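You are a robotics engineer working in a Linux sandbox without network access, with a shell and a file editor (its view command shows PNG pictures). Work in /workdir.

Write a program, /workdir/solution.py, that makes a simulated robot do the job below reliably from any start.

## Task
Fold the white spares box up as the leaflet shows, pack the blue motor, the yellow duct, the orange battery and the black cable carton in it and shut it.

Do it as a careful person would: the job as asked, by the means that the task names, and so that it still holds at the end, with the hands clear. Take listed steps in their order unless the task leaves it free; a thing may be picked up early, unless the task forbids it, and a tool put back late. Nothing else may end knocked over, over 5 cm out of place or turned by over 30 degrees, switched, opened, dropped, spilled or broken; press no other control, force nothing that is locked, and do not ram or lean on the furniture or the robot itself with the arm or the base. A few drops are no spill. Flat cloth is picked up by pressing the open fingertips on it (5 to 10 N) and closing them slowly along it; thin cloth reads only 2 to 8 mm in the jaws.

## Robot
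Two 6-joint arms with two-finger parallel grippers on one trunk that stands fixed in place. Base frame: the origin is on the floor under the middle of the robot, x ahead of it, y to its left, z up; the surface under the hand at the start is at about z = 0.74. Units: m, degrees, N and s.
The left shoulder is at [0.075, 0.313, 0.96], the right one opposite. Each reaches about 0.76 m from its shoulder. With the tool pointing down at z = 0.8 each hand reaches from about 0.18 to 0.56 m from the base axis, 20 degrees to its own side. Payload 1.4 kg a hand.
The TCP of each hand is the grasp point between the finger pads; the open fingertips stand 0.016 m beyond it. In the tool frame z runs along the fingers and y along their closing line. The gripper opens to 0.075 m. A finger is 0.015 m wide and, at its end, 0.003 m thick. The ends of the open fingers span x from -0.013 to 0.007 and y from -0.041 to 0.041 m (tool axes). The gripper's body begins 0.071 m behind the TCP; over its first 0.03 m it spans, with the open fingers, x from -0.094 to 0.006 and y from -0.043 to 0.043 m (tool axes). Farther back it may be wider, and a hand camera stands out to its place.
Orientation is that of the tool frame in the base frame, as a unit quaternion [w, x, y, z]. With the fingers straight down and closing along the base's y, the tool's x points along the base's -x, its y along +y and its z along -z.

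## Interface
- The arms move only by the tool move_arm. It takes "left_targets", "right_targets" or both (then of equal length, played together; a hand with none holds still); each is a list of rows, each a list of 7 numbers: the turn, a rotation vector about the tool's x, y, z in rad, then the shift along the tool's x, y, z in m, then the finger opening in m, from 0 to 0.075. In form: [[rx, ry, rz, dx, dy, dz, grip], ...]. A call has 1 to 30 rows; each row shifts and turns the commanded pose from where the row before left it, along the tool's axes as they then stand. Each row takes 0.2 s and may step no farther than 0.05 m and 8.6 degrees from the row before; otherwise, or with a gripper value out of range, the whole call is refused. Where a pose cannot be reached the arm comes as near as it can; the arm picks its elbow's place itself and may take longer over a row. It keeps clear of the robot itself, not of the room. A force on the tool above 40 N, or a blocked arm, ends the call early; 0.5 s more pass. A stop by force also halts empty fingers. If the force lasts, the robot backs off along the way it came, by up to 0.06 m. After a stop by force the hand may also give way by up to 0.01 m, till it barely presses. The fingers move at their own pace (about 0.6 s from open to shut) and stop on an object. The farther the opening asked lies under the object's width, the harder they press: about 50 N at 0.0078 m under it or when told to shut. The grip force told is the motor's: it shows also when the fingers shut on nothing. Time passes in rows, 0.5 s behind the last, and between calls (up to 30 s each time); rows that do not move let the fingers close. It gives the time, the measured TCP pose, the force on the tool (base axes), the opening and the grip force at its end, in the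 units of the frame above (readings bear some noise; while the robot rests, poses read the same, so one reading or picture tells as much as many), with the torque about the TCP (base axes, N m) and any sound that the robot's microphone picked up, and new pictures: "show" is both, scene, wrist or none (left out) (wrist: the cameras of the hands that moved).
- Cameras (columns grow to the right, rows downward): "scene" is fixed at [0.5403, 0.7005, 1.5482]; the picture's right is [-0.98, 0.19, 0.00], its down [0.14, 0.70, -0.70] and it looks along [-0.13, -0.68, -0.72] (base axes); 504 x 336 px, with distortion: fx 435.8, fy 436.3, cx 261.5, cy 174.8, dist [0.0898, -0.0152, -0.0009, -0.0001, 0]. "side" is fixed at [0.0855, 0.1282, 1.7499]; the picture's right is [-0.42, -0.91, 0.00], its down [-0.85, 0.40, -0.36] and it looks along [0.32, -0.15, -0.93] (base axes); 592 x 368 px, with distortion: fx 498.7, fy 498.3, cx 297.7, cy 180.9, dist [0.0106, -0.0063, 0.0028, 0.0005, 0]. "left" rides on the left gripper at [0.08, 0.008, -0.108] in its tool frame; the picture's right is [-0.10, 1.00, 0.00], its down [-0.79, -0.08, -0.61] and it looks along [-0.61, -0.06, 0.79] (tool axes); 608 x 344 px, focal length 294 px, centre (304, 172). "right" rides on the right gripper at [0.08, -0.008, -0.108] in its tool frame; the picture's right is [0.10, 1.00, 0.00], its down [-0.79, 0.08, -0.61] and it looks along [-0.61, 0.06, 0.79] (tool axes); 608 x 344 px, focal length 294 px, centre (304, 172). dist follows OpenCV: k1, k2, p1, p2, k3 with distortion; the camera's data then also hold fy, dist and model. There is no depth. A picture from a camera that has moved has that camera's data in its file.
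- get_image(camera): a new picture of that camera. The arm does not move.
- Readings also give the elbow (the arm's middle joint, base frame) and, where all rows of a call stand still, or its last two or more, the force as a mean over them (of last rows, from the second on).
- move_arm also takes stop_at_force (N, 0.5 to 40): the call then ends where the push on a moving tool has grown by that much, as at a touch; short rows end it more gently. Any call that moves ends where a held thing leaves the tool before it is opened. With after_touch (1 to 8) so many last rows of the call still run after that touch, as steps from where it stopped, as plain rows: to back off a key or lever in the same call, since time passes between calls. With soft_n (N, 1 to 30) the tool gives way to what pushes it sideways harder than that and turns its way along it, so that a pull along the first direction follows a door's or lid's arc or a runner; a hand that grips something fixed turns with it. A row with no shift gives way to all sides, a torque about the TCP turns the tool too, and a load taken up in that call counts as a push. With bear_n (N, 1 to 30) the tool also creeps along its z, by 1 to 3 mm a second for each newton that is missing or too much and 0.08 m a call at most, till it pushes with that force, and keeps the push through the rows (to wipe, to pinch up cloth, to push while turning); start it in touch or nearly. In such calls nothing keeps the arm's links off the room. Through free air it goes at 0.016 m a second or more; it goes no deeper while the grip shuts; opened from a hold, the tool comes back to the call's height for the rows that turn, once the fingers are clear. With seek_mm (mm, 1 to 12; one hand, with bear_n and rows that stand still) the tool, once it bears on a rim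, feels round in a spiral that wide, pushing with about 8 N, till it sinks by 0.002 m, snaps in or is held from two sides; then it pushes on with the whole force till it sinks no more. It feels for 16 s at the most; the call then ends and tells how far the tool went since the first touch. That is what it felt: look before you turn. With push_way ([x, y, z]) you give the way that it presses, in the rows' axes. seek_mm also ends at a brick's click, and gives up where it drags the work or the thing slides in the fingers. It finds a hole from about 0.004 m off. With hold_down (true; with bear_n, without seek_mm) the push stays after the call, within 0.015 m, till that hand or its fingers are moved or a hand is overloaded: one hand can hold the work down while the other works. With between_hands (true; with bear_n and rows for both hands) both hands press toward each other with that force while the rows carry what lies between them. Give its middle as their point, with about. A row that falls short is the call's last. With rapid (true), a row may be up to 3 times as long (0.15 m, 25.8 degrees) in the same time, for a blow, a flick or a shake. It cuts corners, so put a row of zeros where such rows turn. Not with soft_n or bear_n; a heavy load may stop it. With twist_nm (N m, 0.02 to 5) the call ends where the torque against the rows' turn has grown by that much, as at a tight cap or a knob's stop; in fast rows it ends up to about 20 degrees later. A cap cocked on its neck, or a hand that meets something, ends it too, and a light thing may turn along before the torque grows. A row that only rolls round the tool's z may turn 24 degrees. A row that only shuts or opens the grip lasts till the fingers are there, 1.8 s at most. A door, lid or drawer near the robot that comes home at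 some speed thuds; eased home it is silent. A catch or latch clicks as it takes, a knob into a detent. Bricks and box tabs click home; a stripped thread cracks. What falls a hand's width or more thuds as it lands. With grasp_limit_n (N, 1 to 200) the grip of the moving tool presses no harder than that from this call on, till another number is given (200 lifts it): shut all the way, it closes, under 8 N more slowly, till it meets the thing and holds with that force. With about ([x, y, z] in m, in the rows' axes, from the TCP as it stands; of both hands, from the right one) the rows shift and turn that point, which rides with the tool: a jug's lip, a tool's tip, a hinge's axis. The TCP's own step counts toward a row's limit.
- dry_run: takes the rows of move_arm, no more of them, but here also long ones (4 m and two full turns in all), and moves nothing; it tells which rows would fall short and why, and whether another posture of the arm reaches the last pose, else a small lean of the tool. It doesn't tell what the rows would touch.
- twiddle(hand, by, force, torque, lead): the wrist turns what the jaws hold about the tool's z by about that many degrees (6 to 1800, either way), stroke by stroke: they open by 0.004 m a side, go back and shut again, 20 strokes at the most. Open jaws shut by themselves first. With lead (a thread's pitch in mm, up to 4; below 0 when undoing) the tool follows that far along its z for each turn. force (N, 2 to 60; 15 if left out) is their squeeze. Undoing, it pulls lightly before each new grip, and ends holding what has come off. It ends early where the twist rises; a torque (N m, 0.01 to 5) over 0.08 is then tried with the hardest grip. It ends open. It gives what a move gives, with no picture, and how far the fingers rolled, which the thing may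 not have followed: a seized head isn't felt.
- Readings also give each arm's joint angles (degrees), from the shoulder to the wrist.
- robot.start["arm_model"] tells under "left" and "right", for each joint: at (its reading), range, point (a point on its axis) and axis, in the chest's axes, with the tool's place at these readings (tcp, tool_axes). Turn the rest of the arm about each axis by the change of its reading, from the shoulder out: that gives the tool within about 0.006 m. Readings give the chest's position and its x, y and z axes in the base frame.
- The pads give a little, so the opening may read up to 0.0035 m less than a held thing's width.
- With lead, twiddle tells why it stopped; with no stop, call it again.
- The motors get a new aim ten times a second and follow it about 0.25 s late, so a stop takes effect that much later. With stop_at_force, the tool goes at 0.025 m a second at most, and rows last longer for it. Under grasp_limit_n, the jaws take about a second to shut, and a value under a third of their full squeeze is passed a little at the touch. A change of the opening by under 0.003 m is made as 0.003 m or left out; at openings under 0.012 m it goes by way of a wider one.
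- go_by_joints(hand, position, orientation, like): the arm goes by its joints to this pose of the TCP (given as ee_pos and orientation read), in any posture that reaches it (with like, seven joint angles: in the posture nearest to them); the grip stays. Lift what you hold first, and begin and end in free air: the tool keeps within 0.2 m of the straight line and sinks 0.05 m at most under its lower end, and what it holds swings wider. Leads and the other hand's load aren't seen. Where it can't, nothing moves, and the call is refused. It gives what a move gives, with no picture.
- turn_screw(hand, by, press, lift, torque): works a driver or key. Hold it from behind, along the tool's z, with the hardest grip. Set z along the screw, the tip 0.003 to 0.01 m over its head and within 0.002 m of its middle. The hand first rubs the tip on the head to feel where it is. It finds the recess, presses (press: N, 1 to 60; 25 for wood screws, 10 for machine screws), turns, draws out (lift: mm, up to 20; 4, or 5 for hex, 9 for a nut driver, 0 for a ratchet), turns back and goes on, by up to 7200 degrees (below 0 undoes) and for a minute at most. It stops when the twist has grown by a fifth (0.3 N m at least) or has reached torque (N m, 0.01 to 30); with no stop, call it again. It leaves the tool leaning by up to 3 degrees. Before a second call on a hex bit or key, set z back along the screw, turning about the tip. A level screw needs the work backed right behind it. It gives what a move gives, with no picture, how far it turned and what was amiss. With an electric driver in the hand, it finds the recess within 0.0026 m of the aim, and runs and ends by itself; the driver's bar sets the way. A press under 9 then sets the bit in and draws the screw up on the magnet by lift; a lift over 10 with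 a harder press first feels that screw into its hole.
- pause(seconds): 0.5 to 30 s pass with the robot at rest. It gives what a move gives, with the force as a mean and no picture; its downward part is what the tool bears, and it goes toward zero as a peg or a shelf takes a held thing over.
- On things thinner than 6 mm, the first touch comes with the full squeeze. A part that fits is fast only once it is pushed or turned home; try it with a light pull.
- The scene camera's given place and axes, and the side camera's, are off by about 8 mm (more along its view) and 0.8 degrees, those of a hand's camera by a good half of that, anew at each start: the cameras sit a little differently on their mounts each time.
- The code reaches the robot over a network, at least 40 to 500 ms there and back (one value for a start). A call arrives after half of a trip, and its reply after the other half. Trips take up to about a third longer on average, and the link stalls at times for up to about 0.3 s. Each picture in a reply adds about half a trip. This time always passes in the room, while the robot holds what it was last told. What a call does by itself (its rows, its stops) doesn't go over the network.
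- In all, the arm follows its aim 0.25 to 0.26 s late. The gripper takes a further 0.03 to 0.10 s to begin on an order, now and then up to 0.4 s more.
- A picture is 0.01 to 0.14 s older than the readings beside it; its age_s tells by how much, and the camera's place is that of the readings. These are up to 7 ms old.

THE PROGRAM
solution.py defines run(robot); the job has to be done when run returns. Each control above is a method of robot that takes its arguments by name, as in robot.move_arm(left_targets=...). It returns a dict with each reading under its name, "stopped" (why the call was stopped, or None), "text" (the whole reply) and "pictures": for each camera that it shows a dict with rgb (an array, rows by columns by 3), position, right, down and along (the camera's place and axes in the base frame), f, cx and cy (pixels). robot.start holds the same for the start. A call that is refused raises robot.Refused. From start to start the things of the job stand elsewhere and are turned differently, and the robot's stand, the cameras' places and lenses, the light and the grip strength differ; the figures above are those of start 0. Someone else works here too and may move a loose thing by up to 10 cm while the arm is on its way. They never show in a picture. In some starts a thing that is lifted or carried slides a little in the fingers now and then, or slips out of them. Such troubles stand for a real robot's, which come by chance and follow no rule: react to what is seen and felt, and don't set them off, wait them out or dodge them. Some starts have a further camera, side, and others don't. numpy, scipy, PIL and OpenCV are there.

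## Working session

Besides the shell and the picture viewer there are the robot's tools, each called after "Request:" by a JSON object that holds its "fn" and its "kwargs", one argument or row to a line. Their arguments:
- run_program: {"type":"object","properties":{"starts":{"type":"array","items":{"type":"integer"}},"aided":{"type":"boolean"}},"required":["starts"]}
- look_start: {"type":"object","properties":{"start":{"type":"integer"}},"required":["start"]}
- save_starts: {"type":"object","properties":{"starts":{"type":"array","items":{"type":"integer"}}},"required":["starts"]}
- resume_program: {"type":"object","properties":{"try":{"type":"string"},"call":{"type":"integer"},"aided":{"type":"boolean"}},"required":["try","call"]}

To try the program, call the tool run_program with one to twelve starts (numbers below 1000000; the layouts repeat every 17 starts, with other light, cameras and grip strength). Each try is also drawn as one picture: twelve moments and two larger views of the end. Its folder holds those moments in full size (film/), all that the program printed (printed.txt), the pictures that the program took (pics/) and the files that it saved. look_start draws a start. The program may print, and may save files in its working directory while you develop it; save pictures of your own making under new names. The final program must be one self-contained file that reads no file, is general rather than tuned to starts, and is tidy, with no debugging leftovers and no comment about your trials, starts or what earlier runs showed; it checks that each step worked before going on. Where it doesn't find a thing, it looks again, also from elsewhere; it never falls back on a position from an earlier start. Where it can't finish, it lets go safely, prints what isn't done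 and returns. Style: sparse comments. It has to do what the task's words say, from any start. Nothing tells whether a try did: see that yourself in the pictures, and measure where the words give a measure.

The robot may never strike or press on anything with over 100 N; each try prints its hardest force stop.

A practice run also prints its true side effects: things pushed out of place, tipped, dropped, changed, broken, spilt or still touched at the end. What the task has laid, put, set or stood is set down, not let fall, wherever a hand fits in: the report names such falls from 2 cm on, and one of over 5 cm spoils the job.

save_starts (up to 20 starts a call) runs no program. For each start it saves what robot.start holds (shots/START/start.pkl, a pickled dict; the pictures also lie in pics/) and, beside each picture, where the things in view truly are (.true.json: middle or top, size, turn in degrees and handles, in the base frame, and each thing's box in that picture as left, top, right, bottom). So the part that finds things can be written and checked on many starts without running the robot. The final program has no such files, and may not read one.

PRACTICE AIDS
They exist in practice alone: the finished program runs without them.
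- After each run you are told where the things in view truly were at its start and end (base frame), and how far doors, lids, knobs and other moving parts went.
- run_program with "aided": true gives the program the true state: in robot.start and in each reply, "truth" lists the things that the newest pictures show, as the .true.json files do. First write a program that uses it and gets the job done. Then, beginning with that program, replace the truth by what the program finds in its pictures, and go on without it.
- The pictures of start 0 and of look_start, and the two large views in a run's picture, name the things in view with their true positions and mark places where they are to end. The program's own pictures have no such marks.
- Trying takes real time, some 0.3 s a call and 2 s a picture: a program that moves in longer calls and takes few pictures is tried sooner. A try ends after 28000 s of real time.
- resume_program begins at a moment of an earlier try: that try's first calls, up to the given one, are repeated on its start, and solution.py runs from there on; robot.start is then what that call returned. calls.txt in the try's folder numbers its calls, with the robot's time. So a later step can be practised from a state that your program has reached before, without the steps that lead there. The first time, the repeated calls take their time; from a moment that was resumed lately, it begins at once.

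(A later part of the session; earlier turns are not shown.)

```bash
cd /workdir && cat src/c_box.py src/d_eye.py
```

```text
# ---- the box: x runs along the front wall, y toward the lid, z up from the table ----

CARD = 3.0
Panel = namedtuple('Panel', 'parent hinge out outline')


def whole(half):
    return half + [(-x, y) for x, y in half[::-1]]


def sided(name, parent, hinge, out, outline):
    return {word + name: Panel(parent.format(word), (s * hinge[0], hinge[1]), (s * out[0], out[1]),
                               [(s * x, y) for x, y in outline][::s]) for word, s in (('left ', -1), ('right ', 1))}


PANELS = {
    'base': Panel(None, (0, 0), (0, 0), whole([(101.5, -59.2), (101.5, 59.1)])),
    **sided('side', 'base', (101.5, 0), (1, 0), [(101.5, -56), (143, -56), (143, 56), (101.5, 56)]),
    **sided('front ear', '{}side', (122, -56), (0, -1), [(104.5, -56), (104.5, -109), (131, -109), (141, -90), (141, -56)]),
    **sided('back ear', '{}side', (122, 56), (0, 1), [(141, 56), (141, 83), (130.5, 103), (105, 103), (105, 56)]),
    'front wall': Panel('base', (0, -59.2), (0, -1), whole([(103, -100.1), (103, -59.2)])),
    'wall top': Panel('front wall', (0, -100.1), (0, -1), whole([(98, -106.9), (98.5, -100.1)])),
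    'inner wall': Panel('wall top', (0, -106.9), (0, -1),
                        whole([(38.5, -146), (40.5, -149.5), (71, -149.5), (73, -146), (96, -146), (98, -106.9)])),
    'back wall': Panel('base', (0, 59.1), (0, 1), whole([(102, 59.1), (102, 100.2)])),
    'lid': Panel('back wall', (0, 100.2), (0, 1), whole([(97, 100.2), (97, 208.3)])),
    **sided('wing', 'lid', (97, 154), (1, 0), [(97, 106.5), (103, 108), (110, 112.5), (119.5, 123), (130, 142), (130, 188), (97, 202)]),
    'flap': Panel('lid', (0, 208.3), (0, 1), whole([(91.5, 208.3), (80, 240.5)])),
}


NAMES = list(PANELS)
SIDES, WINGS = ['left side', 'right side'], ['left wing', 'right wing']
FRONT_EARS, BACK_EARS = ['left front ear', 'right front ear'], ['left back ear', 'right back ear']
FRONT, TOP = ['front wall', 'wall top', 'inner wall'], ['back wall', 'lid', 'flap']


def flat_map():
    """Which panel lies at each half millimetre of the flat blank."""
    cells = np.full((1000, 1000), -1, np.int16)
    for k, panel in enumerate(PANELS.values()):
        cv2.fillPoly(cells, [np.int32(np.round(2 * np.array(panel.outline) + 500))], k)
    return cells


FLAT = flat_map()


def panel_at(points):
    cells = np.clip(np.nan_to_num(2 * points[..., :2] + 500.5), 0, 999).astype(int)
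    return FLAT[cells[..., 1], cells[..., 0]]


def rims():
    """Points round every panel, with their panel and their outward normal."""
    rows = []
    for k, panel in enumerate(PANELS.values()):
        corners = np.c_[panel.outline, np.zeros(len(panel.outline))]
        sense = np.sign(np.cross(corners, np.roll(corners, -1, 0))[:, 2].sum())
        for a, b in zip(corners, np.roll(corners, -1, 0)):
            count = int(np.linalg.norm(b - a) / 5)
            rows += [(k, a + (b - a) * (i + 0.5) / count, sense * np.cross(unit(b - a), Z)) for i in range(count)]
    return map(np.array, zip(*rows))


RIM_PANEL, RIM, RIM_OUT = rims()
RIM_CUT = panel_at(RIM + 0.8 * RIM_OUT) < 0
EXTENT = np.array([(np.min(p.outline, 0), np.max(p.outline, 0)) for p in PANELS.values()])


class Box:
    def __init__(self, pose, angles=()):
        self.pose = pose
        self.angles = {name: 0.0 for name in NAMES[1:]} | dict(angles)
        sheets = {'base': pose}
        for name, angle in self.angles.items():
            parent, hinge, (x, y), _ = PANELS[name]
            sheets[name] = sheets[parent] @ turn((y, -x, 0), angle, (*hinge, CARD / 2))
        self.sheets = np.array(list(sheets.values()))

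    def bent(self, angles):
        return Box(self.pose, self.angles | angles)

    def moved(self, pose):
        return Box(pose, self.angles)

    def crease(self, name):
        """A panel's frame in the middle of its crease: x along the crease, y out along the panel, z to its inner face."""
        _, hinge, (x, y), _ = PANELS[name]
        return self.sheets[NAMES.index(name)] @ frame(np.array([[y, x, 0], [-x, y, 0], [0, 0, 1]]), (*hinge, CARD / 2))

    def hinge(self, name):
        """The same, were the panel not bent."""
        return self.crease(name) @ turn(X, -self.angles[name])

    def placed(self, panels, points):
        """Where points of the flat blank lie now."""
        return np.einsum('nij,nj->ni', self.sheets[panels, :3, :3], points) + self.sheets[panels, :3, 3]

    def local(self, points):
        """The points as each panel sees them, in the frame of the flat blank."""
        return (np.atleast_2d(points) - self.sheets[:, None, :3, 3]) @ self.sheets[:, :3, :3]

    def hits(self, eye, points):
        """For each panel and point: at which share of the way the line of sight meets the panel."""
        start, end = self.local(eye), self.local(points)
        share = (CARD * (start[..., 2] > 0) - start[..., 2]) / (end[..., 2] - start[..., 2] + 1e-9)
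        met = panel_at(start + share[..., None] * (end - start)) == np.arange(len(NAMES))[:, None]
        return np.where(met & (share > 0), share, np.inf)

    def distance(self, points, without=()):
        local = self.local(points)
        beside = np.maximum(EXTENT[:, :1] - local[..., :2], local[..., :2] - EXTENT[:, 1:]).clip(0)
        squares = (beside ** 2).sum(2) + (local[..., 2] - CARD / 2) ** 2
        return np.sqrt(squares[[name not in without for name in NAMES]].min(0)) - CARD / 2

    def rim(self):
        return self.placed(RIM_PANEL, RIM)


def spot(x, y, yaw=0):
    return shift(x, y, TABLE) @ turn(Z, yaw)


def where(pose):
    return np.array([*pose[:2, 3], heading(pose[:3, 0])])


# ---- seeing ----

CELL = 4
GRID = np.stack([*np.meshgrid(np.arange(80, 920, CELL), np.arange(-620, 620, CELL), indexing='ij')], -1)


def cell(points):
    """Row and column of the table's grid under the points."""
    index = np.round((np.asarray(points)[..., :2] - GRID[0, 0]) / CELL).astype(int)
    return tuple(np.moveaxis(np.clip(index, 0, np.array(GRID.shape[:2]) - 1), -1, 0))


def lens(picture):
    return frame(np.array([picture[k] for k in ('right', 'down', 'along')]).T, 1000 * np.array(picture['position']))


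class View:
    """One picture; eye is the pose of its camera."""

    def __init__(self, name, picture, eye):
        self.name, self.picture, self.eye = name, picture, eye
        self.rgb = np.asarray(picture['rgb'], np.float32)
        self.white = self.rgb.min(2)
        self.focal = np.array([picture['f'], picture.get('fy', picture['f'])])
        self.hidden = np.zeros(self.white.shape, np.float32)

    def pixels(self, points, eye=None):
        x, y, z = np.moveaxis(at(inv(self.eye if eye is None else eye), points), -1, 0)
        x, y = x / np.maximum(z, 1e-3), y / np.maximum(z, 1e-3)
        k1, k2, p1, p2, k3 = self.picture.get('dist', np.zeros(5))
        r = np.minimum(x * x + y * y, 1.2)
        gain = 1 + r * (k1 + r * (k2 + r * k3)) + 2 * (p1 * y + p2 * x)
        uv = np.stack([x * gain + p2 * r, y * gain + p1 * r], -1) * self.focal + [self.picture['cx'], self.picture['cy']]
        return np.where(z[..., None] > 15, uv.clip(-9e3, 9e3) - 0.5, -1e4)

    def hide(self, more=()):
        """Masks the robot and more clusters of balls."""
        self.hidden[:] = 0
        for balls in [part for hand, q, gap in self.arms for part in hand.body(q, gap)[:2 if hand is self.hand else 7]] + [PLATE, *more]:
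            uv = self.pixels(balls[:, None, :3] + (1.1 * balls[:, None, 3:] + 3) * AROUND).reshape(-1, 2)
            if (uv[:, 0] > -1e4).sum() > 2:
                cv2.fillConvexPoly(self.hidden, cv2.convexHull(np.int32(uv[uv[:, 0] > -1e4])), 1)

    def sample(self, image, uv):
        return map_coordinates(image, [uv[..., 1], uv[..., 0]], order=1, cval=np.nan)

    def open(self, uv):
        return self.sample(self.hidden, uv) == 0

    def from_above(self, height=0):
        """The picture laid on the table's grid, with NaN where it shows nothing of it."""
        uv = np.float32(self.pixels(np.dstack([GRID, np.full(GRID.shape[:2], TABLE + height)])))
        return np.where(self.open(uv)[..., None], cv2.remap(self.rgb, uv, None, cv2.INTER_LINEAR), np.nan)


AROUND = np.array([unit(np.array(v) - 1) for v in np.ndindex(3, 3, 3)])
Edges = namedtuple('Edges', 'panels points uv normals')


def edges(view, box):
    """Where the picture should step from white card to a cut edge or to the table."""
    eye = view.eye[:3, 3]
    upper = (box.local(eye)[RIM_PANEL, 0, 2] > CARD / 2)[:, None]
    near, far = RIM + CARD * Z * upper, RIM + CARD * Z * ~upper
    points = box.placed(RIM_PANEL, near)
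    ray = points - eye
    reach = np.linalg.norm(ray, axis=1)
    across = np.cross(box.placed(RIM_PANEL, near + np.cross(Z, RIM_OUT)) - points, ray)
    across *= np.sign((across * (box.placed(RIM_PANEL, near + RIM_OUT) - points)).sum(1))[:, None]
    across *= (reach / view.focal[0] / (np.linalg.norm(across, axis=1) + 1e-9))[:, None]
    strip = ((box.placed(RIM_PANEL, far) - points) * across).sum(1) / ((across ** 2).sum(1) + 1e-9)
    inner, outer = (box.hits(eye, points + across * s[:, None]) for s in (np.full(len(RIM), -1.5), strip.clip(0) + 1.5))
    others = np.where(np.arange(len(NAMES))[:, None] == RIM_PANEL, np.inf, np.minimum(inner, outer))
    free = others.min(0) > 1 - 5 / reach
    inner, outer, dark = np.isfinite(inner.min(0)), np.isfinite(outer.min(0)), RIM_CUT & (strip > 0.9)
    first, second = free & inner & (dark | ~outer), free & dark & outer
    panels, flat = np.r_[RIM_PANEL[first], RIM_PANEL[second]], np.r_[near[first], far[second]]
    points, along = box.placed(panels, flat), np.cross(Z, np.r_[RIM_OUT[first], RIM_OUT[second]])
    uv = view.pixels(points)
    normals = (view.pixels(box.placed(panels, flat + along)) - uv)[:, ::-1] * [1, -1]
    normals *= np.sign((normals * (view.pixels(points + np.r_[across[first], -across[second]]) - uv)).sum(1))[:, None]
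    normals /= np.linalg.norm(normals, axis=1)[:, None] + 1e-9
    seen = view.open(uv + 3 * normals) & view.open(uv - 3 * normals) & normals.any(1)
    return Edges(panels[seen], flat[seen], uv[seen], normals[seen])


def steps(view, found, radius):
    """The fall in brightness across each edge, at offsets up to radius, and these offsets."""
    offsets = np.arange(-radius - 1, radius + 1.1, 0.5)
    line = view.sample(view.white, found.uv[:, None] + offsets[:, None] * found.normals[:, None])
    inside, outside = line[:, :-4], line[:, 4:]
    lit = np.clip(3 * inside / np.nanmax(np.c_[line, np.ones(len(line))], 1)[:, None] - 1.4, 0, 1)
    return np.nan_to_num(lit * (inside - outside) / (inside + 20)), offsets[2:-2]


def support(view, box, radius=1.5):
    """How well the picture bears out each edge, from -1 to 1."""
    found = edges(view, box)
    return found.panels, np.clip(steps(view, found, radius)[0].max(1, initial=0) / 0.1 - 1, -1, 1)


def match(view, box, radius):
    """The edges, moved to where the picture has them."""
    found = edges(view, box)
    fall, offsets = steps(view, found, radius + 1)
    best = offsets[(fall * (1 - 0.5 * np.abs(offsets) / (radius + 2))).argmax(1)][:, None]
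    peak = np.where(np.abs(offsets - best) < 1.6, fall, 0)
    weight = (peak - 0.4 * peak.max(1)[:, None]).clip(0) + 1e-9
    moved = found._replace(uv=found.uv + found.normals * ((weight @ offsets) / weight.sum(1))[:, None])
    return Edges(*(column[peak.max(1) > 0.08] for column in moved))


def refine(views, model, x, sigma, radii, extra=tuple):
    """Fits x, which is expected within sigma of zero; model(x) gives the box and the cameras' poses."""
    for radius in radii:
        box, eyes = model(x)
        for view, eye in zip(views, eyes):
            view.eye = eye
        found = [match(view, box, radius) for view in views]

        def misses(x):
            box, eyes = model(x)
            return np.concatenate([((view.pixels(box.placed(e.panels, e.points), eye) - e.uv) * e.normals).sum(1)
                                   for view, eye, e in zip(views, eyes, found)] + [extra(), x / sigma])

        miss = misses(x)
        J = np.array([(misses(x + 0.01 * row) - miss) / 0.01 for row in np.diag(sigma)]).T
        count, step, weight = sum(len(e.uv) for e in found), np.zeros(len(x)), np.ones(len(miss))
        for slack in radius * np.array([1, 0.6, 0.4, 0.3, 0.25, 0.25]):
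            weight[:count] = 0.3 / (1 + ((miss + J @ step)[:count] / slack) ** 2) / max(slack, 0.6) ** 2
            information = J.T @ (J * weight[:, None])
            step = -np.linalg.solve(information, J.T @ (weight * miss))
        x = x + step * sigma
    for view, eye in zip(views, model(x)[1]):
        view.eye = eye
    return x, sigma * np.sqrt(np.diag(np.linalg.inv(information)))


def search(views, box, yaws):
    """For each turn the place where the box fits the pictures best, the likeliest first."""
    maps, rough = [], []
    for view in views:
        white = view.from_above(CARD).min(2)
        table, card = np.nanpercentile(white[30:140, 80:240], [35, 93])
        maps.append(np.float32(np.nan_to_num(np.clip(4 * (white - table) / (card - table + 1) - 1.6, -1, 1))))
    for yaw in yaws:
        turned, score = box.moved(spot(*box.pose[:2, 3], yaw)), 0
        for view, white in zip(views, maps):
            rim, eye, shape = turned.rim(), view.eye[:3, 3], np.zeros((161, 161), np.float32)
            rim = eye + (rim - eye) * (eye[2] - TABLE - CARD) / (eye[2] - rim[:, 2:])
            for k in range(len(NAMES)):
                corners = (rim[RIM_PANEL == k, :2] - box.pose[:2, 3])[:, ::-1] / CELL + 80
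                cv2.fillConvexPoly(shape, cv2.convexHull(np.int32(corners.round())), 1)
            halo = cv2.dilate(shape, np.ones((9, 9))) - shape
            score = score + cv2.filter2D(white, -1, shape / shape.sum() - halo / halo.sum(), borderType=cv2.BORDER_CONSTANT)
        score = np.where((np.abs(GRID - (400, 0)) < (230, 280)).all(2), score, -9)
        rough.append((score.max(), *GRID.reshape(-1, 2)[score.argmax()], yaw))
    return [box.moved(spot(*place)) for _, *place in sorted(rough, reverse=True)]
```

```bash
cd /workdir && cat src/e_room.py src/f_survey.py
```

```text
# ---- the table and what stands on it ----

FLOOR = np.dstack([GRID, np.full(GRID.shape[:2], TABLE)])


def middle_of(values, axis):
    return np.ma.median(np.ma.masked_invalid(values), axis).filled(np.nan)


def apart_from(thing):
    return thing.distance(FLOOR.reshape(-1, 3)).reshape(GRID.shape[:2])


def table_edge(lines, places):
    """The innermost place at which the pictures change colour along a whole line."""
    steps = np.log(lines[:, 2:] / lines[:, :-2])
    step = np.where(np.isfinite(steps[..., 0]).sum(2) > 30, np.abs(middle_of(steps, 2)).sum(2), np.nan)
    step = np.nan_to_num(middle_of(step, 0))
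    return places[max(find_peaks(step, prominence=0.15)[0], default=-1) + 1]


class Room:
    def __init__(self, views, box, parts=()):
        for view in views:
            view.hide([part.balls() for part in parts])
        blank = apart_from(box)
        maps = np.array([view.from_above() + 8 for view in views])
        names = np.array([view.name for view in views])
        self.greys = {name: middle_of(maps[names == name][:, np.abs(blank - 35) < 25].reshape(-1, 3), 0) for name in set(names)}
        maps /= np.array([self.greys[name] for name in names])[:, None, None]
        maps[:, blank < 8] = np.nan
        self.near = table_edge(maps[:, 10:80, 85:255], GRID[10:80, 0, 0])
        self.right = table_edge(maps[:, 45:130, 10:105].swapaxes(1, 2), GRID[0, 10:105, 1])
        plain = (np.abs(np.log(maps.mean(3)) + 0.1) < 0.4) & (maps.max(3) < 1.13 * maps.min(3))
        seen = np.isfinite(maps[..., 0])
        self.bare = np.any([cv2.erode(np.uint8(p | ~s), np.ones((3, 3))) & s for p, s in zip(plain, seen)], 0) | (blank < 14)
        for part in parts:
            self.bare |= apart_from(part) < 16
        filled = ~self.bare & (seen.any(0) | (GRID[..., 0] > 560)) & self.bears(FLOOR)
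        filled = cv2.morphologyEx(np.uint8(filled), cv2.MORPH_OPEN, np.ones((3, 3)))
        filled |= np.maximum.accumulate(cv2.morphologyEx(filled, cv2.MORPH_OPEN, np.ones((1, 55))) & (GRID[..., 0] > 480), 0)
        self.apart = CELL * (cv2.distanceTransform(1 - filled, cv2.DIST_L2, 5) - cv2.distanceTransform(filled, cv2.DIST_L2, 5))

    def bears(self, points, spare=8):
        return (points[..., 0] > self.near + spare) & (points[..., 1] > self.right + spare)

    def distance(self, points):
        """Things are taken to be steep hills on their footprints."""
        beside, height = self.apart[cell(points)], points[:, 2] - TABLE
        return np.max([beside, (1.8 * beside + height - 20) / 2.06, height - 280], 0)


Kind = namedtuple('Kind', 'size layers tint berth')  # layers: height and inset; tint: log of red and blue over green
KINDS = {'black cable carton': Kind((68, 28, 18), [(0, 0), (18, 0)], None, (17, 6, 90)),
         'orange battery': Kind((68, 20, 20), [(0, 4), (4, 0.5), (16, 0.5), (20, 4)], (0.8, -0.8), (-20, 6, 90)),
         'yellow duct': Kind((48, 48, 26), [(0, -2), (2, -2), (26, 2)], (0.2, -1.3), (66, 2, 0)),
         'blue motor': Kind((50, 50, 28), [(0, 0), (28, 0)], (-0.55, 0.45), (-65, 2, 0))}


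class Part:
    """A thing to pack; its frame lies under its middle, x along its length."""

    def __init__(self, name, pose):
        self.name, self.pose = name, pose
        self.size = np.array(KINDS[name].size, float)
        self.round = self.size[0] == self.size[1]

    def points(self):
        angles = np.arange(0, 360, 15)
        ring = np.c_[cos(angles), sin(angles)] if self.round else np.array([(-1, -1), (-1, 1), (1, -1), (1, 1)])
        return at(self.pose, np.vstack([np.c_[ring * (self.size[:2] / 2 - inset), np.full(len(ring), z)]
                                        for z, inset in KINDS[self.name].layers]))

    def balls(self):
        length, width, height = self.size
        points = [(x * (length - width) / 2, 0, height / 2) for x in (-1, 0, 1)]
        return np.c_[at(self.pose, points), np.full(3, width / 2 + 2)]

    def distance(self, points):
        local = np.abs(at(inv(self.pose), points) - Z * self.size / 2)
        if self.round:
            local[:, 0], local[:, 1] = np.hypot(local[:, 0], local[:, 1]), 0
        return np.linalg.norm((local - self.size / 2).clip(0), axis=1)


def tinted(view, grey, name):
    """How much each pixel has the part's colour, from 0 to 1, or NaN where the robot is."""
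    rgb = (view.rgb + 8) / grey
    hue, tint = np.log(rgb[..., ::2] / rgb[..., 1:2]), KINDS[name].tint
    if tint is None:
        share = ((0.78 - rgb.max(2)) / 0.28).clip(0, 1) * (2 - 7 * np.linalg.norm(hue, axis=2)).clip(0, 1)
    else:
        along, across = np.moveaxis(hue @ np.array([tint, (-tint[1], tint[0])]).T / np.dot(tint, tint), 2, 0)
        share = (2 * along - 0.3).clip(0, 1) * (2 - 4.5 * np.abs(across) / (np.abs(along) + 0.05)).clip(0, 1)
    size = int(np.clip(5 * view.focal[0] / (view.eye[2, 3] - TABLE), 2, 8)) * 2 + 1
    share = cv2.morphologyEx(cv2.medianBlur(np.float32(share), 3), cv2.MORPH_CLOSE, np.ones((size, size)))
    return np.where(view.hidden > 0, np.nan, share)


def likeness(views, images, part, reach):
    """How sharply the part's colour ends at its outline, from 0 to 1."""
    points, total, weight = part.points(), 0, 1e-3
    for view, image in zip(views, images):
        uv = view.pixels(points)
        scale = view.focal[0] / np.linalg.norm(points.mean(0) - view.eye[:3, 3])
        ring = cv2.convexHull(np.float32(uv))[:, 0]
        if len(ring) > 2 and uv.min() > -500:
            ring = np.r_[ring, ring[:1]]
            length = np.r_[0, np.cumsum(np.linalg.norm(np.diff(ring, axis=0), axis=1))]
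            ring = np.array([np.interp(np.linspace(0, length[-1], 49), length, column) for column in ring.T]).T
            normals = np.diff(ring, axis=0)[:, ::-1] * [1, -1] * 48 / length[-1]
            offsets = max(reach * scale, 1.5) * np.array([-1, -0.4, 0.4, 1])
            fall = view.sample(image, (ring[1:] + ring[:-1])[:, None] / 2 + offsets[:, None] * normals[:, None]) @ [1, 1, -1, -1]
            total += scale * np.nansum(fall) / 96
            weight += scale * (0.9 * np.isfinite(fall).mean() + 0.1 * np.isfinite(fall).any())
    return total / weight


def find_part(rig, views, name):
    """The part as the pictures show it, or None; it is sought where it was, then all over the table."""
    images = [tinted(view, rig.room.greys[view.name], name) for view in views]

    def fitted(x, y, yaw, floor):
        part = lambda v: Part(name, shift(0, 0, floor) @ spot(*v))
        v = np.array([x, y, yaw], float)
        for reach in (7, 2.5):
            v = minimize(lambda v: -likeness(views, images, part(v), reach), v, method='Nelder-Mead',
                         options=dict(initial_simplex=v + reach * np.r_[np.eye(3), [np.zeros(3)]], xatol=0.3, fatol=0.01)).x
        return likeness(views, images, part(v), 4), part(v)

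    found = []
    if name in rig.parts:
        found.append(fitted(*where(rig.parts[name].pose), rig.parts[name].pose[2, 3] - TABLE))
    if not found or found[0][0] < 0.5:
        shares = np.array([view.sample(image, view.pixels(FLOOR + 12 * Z)) for view, image in zip(views, images)])
        votes = np.float32(np.nansum(shares, 0) / (np.isfinite(shares).sum(0) + 0.5))
        round_it = FLOOR[:25, :25].reshape(-1, 3)
        stencils = [Part(name, spot(*GRID[12, 12], yaw)).distance(round_it).reshape(25, 25) for yaw in range(0, 180, 15)]
        fits = np.array([cv2.filter2D(votes, -1, (d < 1) / (d < 1).sum() - (np.abs(d - 10) < 5) / (np.abs(d - 10) < 5).sum()) for d in stencils])
        fits *= rig.room.bears(FLOOR, 0) & (GRID[..., 0] < 760) & (np.abs(GRID[..., 1]) < 520)
        for other in rig.parts.values():
            fits *= (other.name == name) | (apart_from(other) > 3)
        for _ in range(3):
            k, *index = np.unravel_index(fits.argmax(), fits.shape)
            found.append(fitted(*GRID[tuple(index)], 15 * k, 0))
            fits *= np.linalg.norm(GRID - GRID[tuple(index)], axis=2) > 50
            if found[-1][0] > 0.48:
                break
    score, part = max(found, key=lambda pair: pair[0])
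    SCORES[name] = [round(s, 2) for s, _ in found]
    return part if score > 0.35 else None


# ---- finding the blank, and learning from it where the cameras and the fingertips truly lie ----

HAND_ERROR = np.array([1, 1, 1, 3.5, 1.2, 2, 12, 10, 6, 0.3, 0.4, 0.1, 4, 4, 5, 0.5, 0.5, 0.5])
EYE_ERROR = np.array([8, 8, 12, 0.8, 0.8, 0.8])
PEEPS = [(-40, 90, 190, -30, 20, 0), (0, 150, 120, 0, 10, -30), (20, 70, 130, -80, 10, 0), (-30, 10, 150, -60, 30, 15),
         (-10, 80, 120, 50, 0, -10), (30, 130, 110, -100, 30, 0), (-20, -20, 130, -15, 5, -10), (50, 60, 170, -20, 30, 0)]


def slid(box, x):
    return box.moved(box.pose @ shift(x[0], x[1], 0) @ turn(Z, x[2]))


def find_blank(views):
    """The flat blank as each fixed camera has it, if any shows it."""
    found = []
    for view in views:
        for box in search([view], Box(spot(400, 0)), range(0, 360, 5))[:3]:
            x, _ = refine([view], lambda x: (slid(box, x), [view.eye]), np.zeros(3), np.array([10., 10, 5]), (6, 4, 2))
            found.append((support(view, slid(box, x))[1].sum(), slid(box, x)))
    score, box = max(found, key=lambda pair: pair[0])
    return box if score > 110 else None


def fingertips(views):
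    """The pixels of the two open fingertips, which stand still in the hand's pictures."""
    bright = cv2.GaussianBlur(np.max([view.rgb.max(2) for view in views], axis=0), (0, 0), 0.6)
    tips = []
    for u, v in views[0].pixels(at(views[0].hand.pose(views[0].q), OPEN_TIPS)).astype(int):
        window = cv2.resize(bright[v - 30:v + 40, u - 35:u + 35], None, fx=8, fy=8)
        dark = window < (np.percentile(window[-150:], 10) + np.median(window[:100])) / 2
        labels = cv2.connectedComponents(np.uint8(dark))[1]
        rows, columns = np.nonzero(labels == np.bincount(labels[-1][dark[-1]], minlength=2).argmax())
        end = (rows > rows.min() + 8) & (rows < rows.min() + 32)
        tips.append(((columns[end].mean() + 0.5) / 8 + u - 35.5, rows.min() / 8 + v - 30.5))
    return np.array(tips)


OPEN_TIPS = np.array([(9.5, -39, 0), (9.5, 39, 0)])


def lined_up(view, box):
    """The camera's pose, tilted and panned so that the blank lies near its edges in the picture."""
    found = edges(view, box)
    shifts = np.array(list(np.ndindex(21, 21))) * 5. - 50
    uv = found.uv + shifts[:, None]
    inside, outside = (view.sample(view.white, uv + s * found.normals) for s in (-5, 5))
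    u, v = shifts[np.nan_to_num((inside - outside) / (inside + 20)).clip(-0.2, 0.3).sum(1).argmax()]
    return view.eye @ turn(np.array([v, -u, 0]) / view.focal[0], np.degrees(1))


def calibrate(rig, views, blank):
    told, shares = dict(rig.eyes), {rig.left: slice(3, 21), rig.right: slice(21, 39)}
    own = {hand: [view for view in views if view.hand is hand] for hand in rig.hands}
    tips = {hand: fingertips(own[hand]) for hand in rig.hands}

    def model(x):
        for hand, share in shares.items():
            hand.correct(x[share])
        rig.eyes = {name: eye @ nudge(error) for (name, eye), error in zip(told.items(), x[39:].reshape(-1, 6))}
        return slid(blank, x), [view.hand.eye(view.q) if view.hand else rig.eyes[view.name] for view in used]

    def tip_misses():
        return np.ravel([2 * (own[hand][0].pixels(OPEN_TIPS, hand.camera) - tips[hand]) for hand in rig.hands])

    sigma = np.r_[20, 20, 3, HAND_ERROR, HAND_ERROR, np.tile(EYE_ERROR, len(told))]
    used = [view for view in views if not view.hand]
    x, _ = refine(used, model, np.zeros(len(sigma)), sigma, (14, 10, 6, 3, 2), tip_misses)
    box = slid(blank, x)
    for hand, share in shares.items():
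        for view in own[hand]:
            start = lined_up(view, box)
            refine([view], lambda e: (box, [start @ nudge(e)]), np.zeros(6), np.array([15., 15, 15, 3, 3, 3]), (16, 10, 6, 3))
        weights = [max(support(view, box)[1].sum(), 0) / 100 for view in own[hand]]

        def off(errors):
            hand.correct(errors)
            gone = [inv(view.eye) @ hand.eye(view.q) for view in own[hand]]
            return np.r_[np.ravel([w * np.r_[T[:3, 3] / 4, spin(T)] for T, w in zip(gone, weights)]), errors / HAND_ERROR / 2]

        x[share] = least_squares(off, np.zeros(18), loss='cauchy').x
    used = views
    x, _ = refine(used, model, x, sigma, (8, 5, 3, 2, 2), tip_misses)
    rig.box = slid(blank, x)
    for hand in rig.hands:
        hand.goal = Way(hand.pose(), hand.grip)
    for view in views:
        view.hide()
    return x


def wide(hand):
    return Way(tool((240, 480 * hand.side, 950), 0, 10), 75)


def survey(rig):
    views = [rig.view(name, rig.robot.start['pictures'][name]) for name in rig.eyes]
    for out in (0, 110):
        rig.travel({h: shift(0, out * h.side, 0) @ wide(h).pose for h in rig.hands})
        views += [rig.view(name) for name in rig.eyes]
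        blank = find_blank(views)
        if blank:
            break
    rig.expect(blank, 'the flat box is not to be seen')
    middle = np.clip(at(blank.pose, (0, 45, 0)), (330, -60, TABLE), (410, 60, TABLE))
    for hand in rig.hands:
        for x, y, z, yaw, lean, roll in PEEPS:
            pose = tool(middle + (x, y * hand.side, z), yaw * hand.side, lean, roll * hand.side)
            rig.travel({hand: Way(hand.pose(hand.nearest(pose)), 75), rig.other(hand): wide(rig.other(hand))})
            rig.pause(0.5)
            views.append(rig.view(hand.name))
        views += [rig.view(name) for name in rig.eyes]
    SURVEY(rig, views)
    calibrate(rig, views, blank)
    rig.room = Room(views, rig.box)
    for name in reversed(KINDS):
        rig.parts[name] = find_part(rig, views, name) or seek(rig, name)
    rig.room = Room(views, rig.box, rig.parts.values())


def seek(rig, name):
    """Looks for a part from more places."""
    for x, y in ((330, 300), (330, -300), (460, 250), (460, -250), (300, 120), (300, -120), (280, 420), (280, -420)):
        hand = rig.left if y > 0 else rig.right
        rig.travel({hand: hand.pose(hand.nearest(tool((x, y, TABLE + 210), 0, 10))), rig.other(hand): wide(rig.other(hand))})
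        rig.pause(0.5)
        part = find_part(rig, [rig.view(camera) for camera in (*rig.eyes, hand.name)], name)
        if part:
            return part
    raise Trouble(f'the {name} is not to be seen')


# ---- seeing how the box stands ----

SPANS = {'side': (0, 110), 'ear': (-60, 120), 'wall': (0, 100), 'top': (0, 90), 'lid': (-5, 100), 'wing': (0, 110), 'flap': (0, 110)}
LOOKOUTS = [(-60, 230, 165, -25, 15, -12), (-90, 280, 200, -30, 15, -12), (-90, 340, 240, -35, 20, -15), (-90, 420, 240, -45, 25, -15)]


def lookout(rig, hand):
    for x, y, z, yaw, lean, roll in LOOKOUTS:
        place = (np.clip(rig.box.pose[0, 3] + x, 285, 380), y * hand.side + rig.box.pose[1, 3].clip(-40, 40), TABLE + z)
        q = hand.nearest(tool(place, yaw * hand.side, lean, roll * hand.side))
        if rig.clearance({hand: (q, 0), rig.other(hand): (rig.other(hand).joints(wide(rig.other(hand)).pose), 0)}) > 40:
            break
    return Way(hand.pose(q), 0)


def credit(views, box):
    """For each panel, how many of its edges the pictures bear out, less those that they gainsay, and how many they show."""
    panels, marks = map(np.concatenate, zip(*(support(view, box, 2) for view in views)))
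    return np.bincount(panels, marks, len(NAMES)), np.bincount(panels, minlength=len(NAMES))


def fitted_box(rig, views, box, radii):
    """The box, moved and bent to fit the pictures."""
    eyes = [view.hand.eye(view.q) if view.hand else rig.eyes[view.name] for view in views]
    loose = [8 if name in rig.doubt else 0.1 if name in rig.fixed else 1.5 for name in box.angles]
    sigma = np.r_[12, 12, 4, loose, np.tile([0.5, 0.5, 0.5, 0.1, 0.1, 0.1], len(views))]

    def model(x):
        bent = box.bent({name: angle + more for (name, angle), more in zip(box.angles.items(), x[3:])})
        return slid(bent, x), [eye @ nudge(error) for eye, error in zip(eyes, x[17:].reshape(-1, 6))]

    return model(refine(views, model, np.zeros(len(sigma)), sigma, radii)[0])[0]


def sighted(rig, views, guess):
    """The box that fits the pictures best, beginning from a guess, and the share of its edges that they bear out."""
    box = fitted_box(rig, views, guess, (9, 5, 3))
    for name in rig.doubt:
        marks, counts = credit(views, box)
        if marks[NAMES.index(name)] < 0.75 * counts[NAMES.index(name)] + 2:
            bent = [box.bent({name: angle}) for angle in range(*SPANS[name.split()[-1]], 5)]
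            best = max(bent, key=lambda box: credit(views, box)[0].sum())
            box = max(box, fitted_box(rig, views, best, (5, 3)), key=lambda box: credit(views, box)[0].sum())
    box = fitted_box(rig, views, box, (2,))
    marks, counts = credit(views, box)
    return box, marks.sum() / (counts.sum() + 20)


def seen_box(rig, views, guess):
    box, share = sighted(rig, views, guess)
    if share < 0.6:
        yaw = where(guess.pose)[2]
        found = [sighted(rig, views, rough) for rough in search(views, guess, yaw + np.arange(-60, 61, 5))[:2]]
        box, share = max([(box, share)] + found, key=lambda pair: pair[1])
    return box, share


def approach(rig, ends):
    """Takes hands to where their work begins, and sees that nobody has moved the box meanwhile."""
    rig.travel(ends)
    if not rig.rehearsing:
        views = [rig.view(name) for name in (*rig.eyes, *(hand.name for hand in ends))]
        PEEKED(rig, views)


def look(rig):
    if rig.rehearsing:
        rig.doubt = ()
        return
    rig.travel({hand: lookout(rig, hand) for hand in rig.hands})
    rig.pause(0.5)
    views = [rig.view(name) for name in (*rig.eyes, 'left', 'right')]
    guess = rig.box
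    box, share = seen_box(rig, views, guess)
    box = LOOKED(rig, views, guess, box, share)
    rig.box, rig.doubt = box, ()
    for name in rig.parts:
        rig.parts[name] = find_part(rig, views, name) or rig.parts[name]
    return views
```

```bash
cd /workdir && sed -n 1,280p src/g_skills.py
```

```text
# ---- grips and presses ----

def opposite(name):
    return name.replace('left', 'right') if 'left' in name else name.replace('right', 'left')


def ears(side):
    return side.replace('side', 'front ear'), side.replace('side', 'back ear')


def moment(name, angle):
    """What it takes to bend a crease, in N mm."""
    length = {'side': 112, 'ear': 36, 'wing': 96, 'flap': 183}[name.split()[-1]]
    return length * np.interp(angle, [0, 15, 90], [0, 1.1, 1.4])


def fingers(crease, slant, place, gap=0, force=np.zeros(3), offset=0):
    """Fingers that close across a crease and slant toward it; the point so far outward of their middle lies at place."""
    flip = 1 if crease[0, 0] < 0 else -1
    R = (crease @ turn(X, -slant))[:3, :3] @ np.diag([flip, -flip, -1])
    arm = -flip * offset * R[:, 1]
    return Way(frame(R, place - arm), gap, force, np.cross(arm, force))


def felt(hand, frame_, offset=0):
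    """Where that point of the fingers has got to, in a crease's frame."""
    out = np.sign(hand.pose()[:3, 1] @ frame_[:3, 1])
    return at(inv(frame_), hand.touch((0, out * offset, 0)))


def close_in(rig, hand, way):
    rig.move({hand: [way]}, 180)
    rig.settle(hand)


def lift(rig, *hands, height=70):
    rig.move({h: [Way(h.goal.pose), up(h.goal, height)] for h in hands}, 200)


def press(rig, presses, force):
    rig.move({h: [up(way, 8)] for h, way in presses.items()}, 160)
    rig.move({h: [way, way._replace(force=-5 * Z)] for h, way in presses.items()}, 22)
    rig.move({h: [way._replace(force=-force * Z)] for h, way in presses.items()}, 80)
    PRESSED(rig, presses)


def work(rig, hand, ways, speed):
    """Moves one hand while the other, pressing the box down, leans against its push."""
    held = rig.other(hand).goal
    rig.move({hand: ways, rig.other(hand): [held._replace(force=held.force * Z - 0.7 * way.force * [1, 1, 0]) for way in ways]}, speed)


def wall_grip(box, name, flip, lean=0, along=0):
    crease = box.crease(name) @ shift(0, 0, 3.4 * (name == 'front wall'))
    return crease @ frame(np.array([[flip, 0, 0], [0, 0, -1], [0, flip, 0]]), (along, 19, 0)) @ turn(Y, -lean)


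def pinch(rig, hand, pose, thickness):
    close_in(rig, hand, up(pose, 28))
    rig.move({hand: [pose]}, 100)
    tips = np.vstack(hand.body()[:2])
    rig.need((rig.box.distance(tips[:, :3], set(NAMES) - set(BACK_EARS)) - tips[:, 3]).min() / 15 + 9 * (not rig.rehearsing), 'an ear is in the way')
    rig.squeeze(hand, 0)
    rig.expect(-1.2 < hand.gap - thickness < 2.5, 'the fingers missed the wall')


def hold_front(rig, start):
    """The right hand takes the rolled wall, while the left goes to where it starts."""
    grip = wall_grip(rig.box, 'front wall', 1)
    approach(rig, {rig.left: start, rig.right: up(grip, 55, 28)})
    pinch(rig, rig.right, grip, 8.5)
    return grip


def release(rig, hand):
    pose = hand.goal.pose
    rig.move({hand: [Way(pose), Way(pose, 24), up(pose, 55, 24)]}, 160)


# ---- moving the box ----

def stand(rig, pose):
    """Takes the box to stand there, if there is room."""
    rim = np.c_[rig.box.rim()[::2], np.zeros(len(RIM[::2]))]
    before = rig.room_round(rim)
    rig.box = rig.box.moved(pose)
    rim[:, :3] = rig.box.rim()[::2]
    rig.need(rig.room_round(rim) / np.clip(before, 1, 15) + 0.2 * (before < 3), 'the box would touch something')
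    rig.need(rig.room.bears(pose[:3, 3], 55), 'the box would hang off the table')


def trail(start, end, share, bow):
    return [shift(bow * sin(180 * t), 0, 0) @ blend(start, end, t) for t in np.linspace(0, share, 9)[1:]]


def shove(rig, poses, spread, lean):
    """Slides the flat blank under a fingertip of each hand."""
    start, half = rig.box.pose, poses[len(poses) // 2]
    points = np.array([(x, y, CARD) for x in range(-90, 91, 10) for y in range(-80, 191, 10)])
    points = points[np.all([rig.room.bears(at(pose, points), 15) for pose in (start, *poses)], 0)]
    rig.need(len(points) > 1, 'the box hangs off the table')
    grips = {}
    for hand in rig.hands:
        place = min(at(half, points), key=lambda p: np.linalg.norm(p[:2] - (370, half[1, 3] / 2 + spread * hand.side)))
        grips[hand] = inv(half) @ tool(place + 0.08 * lean * Z, -45 * hand.side, lean)
    approach(rig, {h: up(start @ grip, 70, 0) for h, grip in grips.items()})
    press(rig, {h: Way(start @ grip) for h, grip in grips.items()}, 5)
    for pose in poses:
        stand(rig, pose)
    rig.move({h: [Way(b @ grip, 0, 2.2 * unit((b @ grip - a @ grip)[:3, 3]) - 5 * Z) for a, b in zip([start] + poses, poses)]
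              for h, grip in grips.items()}, 100)
    rig.move({h: [Way(h.pose(), 0, -3 * Z), up(h.pose(), 70)] for h in rig.hands}, 160)


def swing(rig, poses, hand, name, flip, lean):
    """Draws the box along by a wall that stands."""
    grip = wall_grip(rig.box, name, flip, lean)
    approach(rig, {hand: up(grip, 55, 28), rig.other(hand): wide(rig.other(hand))})
    pinch(rig, hand, grip, 2 if name in SIDES else 8.5)
    haul(rig, hand, poses)
    rig.settle(hand)
    release(rig, hand)


def haul(rig, hand, poses, torque=np.zeros(3)):
    grip = inv(rig.box.pose) @ hand.goal.pose
    for some in [[pose] for pose in poses] if rig.rehearsing else [poses]:
        stand(rig, some[-1])
        rig.move({hand: [Way(pose @ grip, 0, 0 * Z, torque) for pose in some]}, 110)


def mover(rig, station):
    """A skill and a way to bring the box to a station, or a part of the way there."""
    start, angles = rig.box.pose, rig.box.angles
    walls = ['front wall'] if angles['front wall'] > 80 else [name for name in SIDES if angles[name] > 70]
    most = 1 if walls else min(1, 50 / (abs(spin(inv(start) @ station)[2]) + 1), 110 / np.linalg.norm((station - start)[:3, 3] + 1))
    for share in (most, 0.6 * most, 0.35 * most):
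        for bow in (0, -40, 40):
            poses = trail(start, station, share, bow)
            if rig.rehearse(lambda rig: [stand(rig, pose) for pose in poses])[0]:
                ways = ([(poses, hand, name, flip, lean) for lean in (15, 30, 0, 40) for hand in rig.hands for name in walls for flip in (1, -1)]
                        or [(poses, spread, lean) for lean in (0, 10, 20) for spread in (120, 150, 90)])
                how = rig.choose(swing if walls else shove, ways)
                if how:
                    return swing if walls else shove, how
                break
    return None


# ---- folding ----

def prise_side(rig, name):
    """Holds a side flap down and tips the rest of the blank up by the far edge, which leaves the flap a little raised."""
    crease, far = rig.box.hinge(name), rig.box.hinge(opposite(name))
    hand, holder, hold = rig.facing(far), rig.facing(crease), fingers(crease, 15, at(crease, (0, 21, 1.5)))

    def way(angle, out, height, inward=0, across=0, down=0):
        edge = far @ turn(X, angle, (0, -203, 0))
        for slant in range(10, 50, 2):
            way = fingers(edge, slant, at(edge, (0, out, height)), 30, edge[:3, :3] @ (0, -inward, across) - down * Z, 15)
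            if hand.joints(way.pose)[3] < LIMITS[3, 1] - 6:
                return way
        return way

    approach(rig, {hand: up(way(0, 50, 0), 65), holder: up(hold, 65)})
    rig.doubt = SIDES
    press(rig, {holder: hold}, 20)
    close_in(rig, hand, way(0, 50, 6))
    rig.move({hand: [way(0, 50, -1.5), way(0, 49, -1.5, down=5)]}, 25)
    height = felt(hand, far, 15)[2]
    work(rig, hand, [way(0, 41.5, height, 4.5, 0, 2)], 20)
    NOTE(rig, 'edge', felt(hand, far, 15), height)
    work(rig, hand, [way(angle, 41.5, height, 3.5, 0.5) for angle in range(5, 36, 5)], 60)
    NOTE(rig, 'top', felt(hand, far @ turn(X, 35, (0, -203, 0)), 15))
    work(rig, hand, [way(angle, 41.5, height, 2.5) for angle in (25, 15, 5)] + [way(3, 54, height)], 100)
    lift(rig, hand, holder)
    rig.box = rig.box.bent({name: 9})


def tip_box(rig, name, wall, flip, lean, back):
    """Does the same for a panel by a wall that stands."""
    crease = rig.box.hinge(name)
    holder, hold = rig.facing(crease), fingers(crease, 35, at(crease, (20 * (name in FRONT), 25, 3)))
    hand, start = rig.other(holder), rig.box.pose
    grip = shift(-back * crease[:3, 1]) @ wall_grip(rig.box, wall, flip, lean)
    poses = [crease @ turn(X, -angle) @ inv(crease) @ start for angle in range(0, 46, 9)]
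    approach(rig, {hand: up(grip, 55, 28), holder: up(hold, 65)})
    rig.doubt = FRONT + BACK_EARS if name in FRONT else SIDES
    pinch(rig, hand, grip, 2)
    press(rig, {holder: hold}, 20)
    haul(rig, hand, poses[1:], -250 * crease[:3, 0])
    haul(rig, hand, poses[4:2:-1])
    rig.move({holder: [hold, up(hold.pose @ shift(0, 0, -40), 50)]}, 200)
    haul(rig, hand, poses[2::-1])
    release(rig, hand)
    rig.box = rig.box.bent({name: 12})


def tips(name):
    return [(name, wall, flip, lean, back) for lean in (40, 30, 15, 0) for back in ((15, 3) if name in FRONT else (0,))
            for wall in SIDES if wall != name for flip in (1, -1)]


def raise_side(rig, name):
    """Card springs back, so the side is pushed far over and held there."""
    crease, far, start = rig.box.hinge(name), rig.box.hinge(opposite(name)), rig.box.angles[name]
    hand, holder, hold = rig.facing(crease), rig.facing(far), fingers(far, 25, at(far, (0, -52, 1.5)))

    def flat(out, height, inward=0, down=0):
        return fingers(crease, 32, at(crease, (0, out, height)), 30, -inward * crease[:3, 1] - down * Z, 15)

    def arc(angle, load=1, back=0):
        flap, out = crease @ turn(X, angle), np.interp(angle, [15, 45], [32, 27])
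        force = 0.9 * moment(name, angle) / np.interp(angle, [50, 70], [41, out]) + np.interp(angle, [130, 143, 156], [0, 7, 10])
        place = at(flap, (0, out + back, np.interp(angle, [90, 150], [-1.5, -3])))
        return fingers(crease, np.interp(angle, [45, 90], [32, 6]), place, 30, load * force * flap[:3, 2], 15)

    entry = flat(52, 7) if start < 25 else arc(start - 12, 0, 28)
    approach(rig, {hand: up(entry, 55), holder: up(hold, 65)})
    rig.doubt = [name, *ears(name)]
    press(rig, {holder: hold}, 24)
    close_in(rig, hand, entry)
    if start < 25:
        rig.move({hand: [flat(51, 0), flat(50, -1, 0, 4), flat(33, -1, 2, 2)]}, 25)
        NOTE(rig, 'scoop', felt(hand, crease, 15))
    else:
        rig.move({hand: [arc(start - 12, 0)]}, 60)
    work(rig, hand, [arc(angle) for angle in (15, 30, 45, 60, 75, 90, 105, 120, 132, 143, 150, 156) if angle > start - 10], 60)
    NOTE(rig, 'over', felt(hand, crease, 15))
    rig.pause(3)
    work(rig, hand, [arc(angle, (angle - 82) / 80) for angle in (130, 110, 92, 82)] + [up(arc(74, 0), 50)], 100)
    lift(rig, holder)
    rig.box = rig.box.bent({name: 91} | dict.fromkeys(ears(name), -38))


def fold_sides(rig):
    for name in SIDES:
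        if rig.box.angles[name] < 5:
            rig.do(tip_box, tips(name)) if rig.box.angles[opposite(name)] > 70 else rig.do(prise_side, [(name,)])
            look(rig)
            rig.expect(rig.box.angles[name] >= 5, f'the {name} still lies flat')
    for name in SIDES:
        if rig.box.angles[name] < 88:
            rig.do(raise_side, [(name,)])
            look(rig)


def turn_ear(rig, hand, name, also, lean):
    """Pinches the near ear and turns it with the wrist."""
    box, now = rig.box, rig.box.angles[name]

    def way(angle, gap=0, height=0, torque=0):
        ear = box.bent({name: angle}).crease(name)
        sense = np.sign(ear[2, 0])
        grip = ear @ frame(np.array([[0, 0, -sense], [-1, 0, 0], [0, sense, 0]]), (sense * (2 + height), 34 + 0.35 * lean, 0))
        return Way(grip @ turn(Y, -lean), gap, 0 * Z, torque * ear[:3, 0])

    def astride(angle, height):
        return Way(frame(way(angle).pose[:3, :3], way(now, 0, height).pose[:3, 3]), min(28 + 0.7 * (angle - now), 75))

    start = next((a for a in np.arange(now, now + 76, 2) if hand.slack(astride(a, 55)) > 5), now + 76)
    also(astride(start, 55))
    close_in(rig, hand, astride(start, 25))
    rig.move({hand: [astride(start, 0), way(start, 22)]}, 80)
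    rig.squeeze(hand, 0)
    rig.expect(0.8 < hand.gap < 5, f'the fingers missed the {name}')
    rig.move({hand: [way(a, 0, 0, moment(name, a)) for a in np.linspace(start, 158, 8)[1:]]}, 100)
    rig.pause(3)
    rig.move({hand: [way(a, 0, 0, 0.8 * (a - 88)) for a in (135, 112, 90)] + [way(90, 25), way(90, 25, 55)]}, 100)
    rig.box = box.bent({name: 88})


def crimp_ear(rig, hand, name, also):
    """Sweeps the far ear round with one finger and squeezes it against its side."""
    hinge, now = rig.box.hinge(name), rig.box.angles[name]

    def way(inward, out, gap=36, height=0):
        return Way(tool(at(hinge, (0, out, inward - gap / 2)) + height * Z, heading(hinge[:3, 1])), gap)
```

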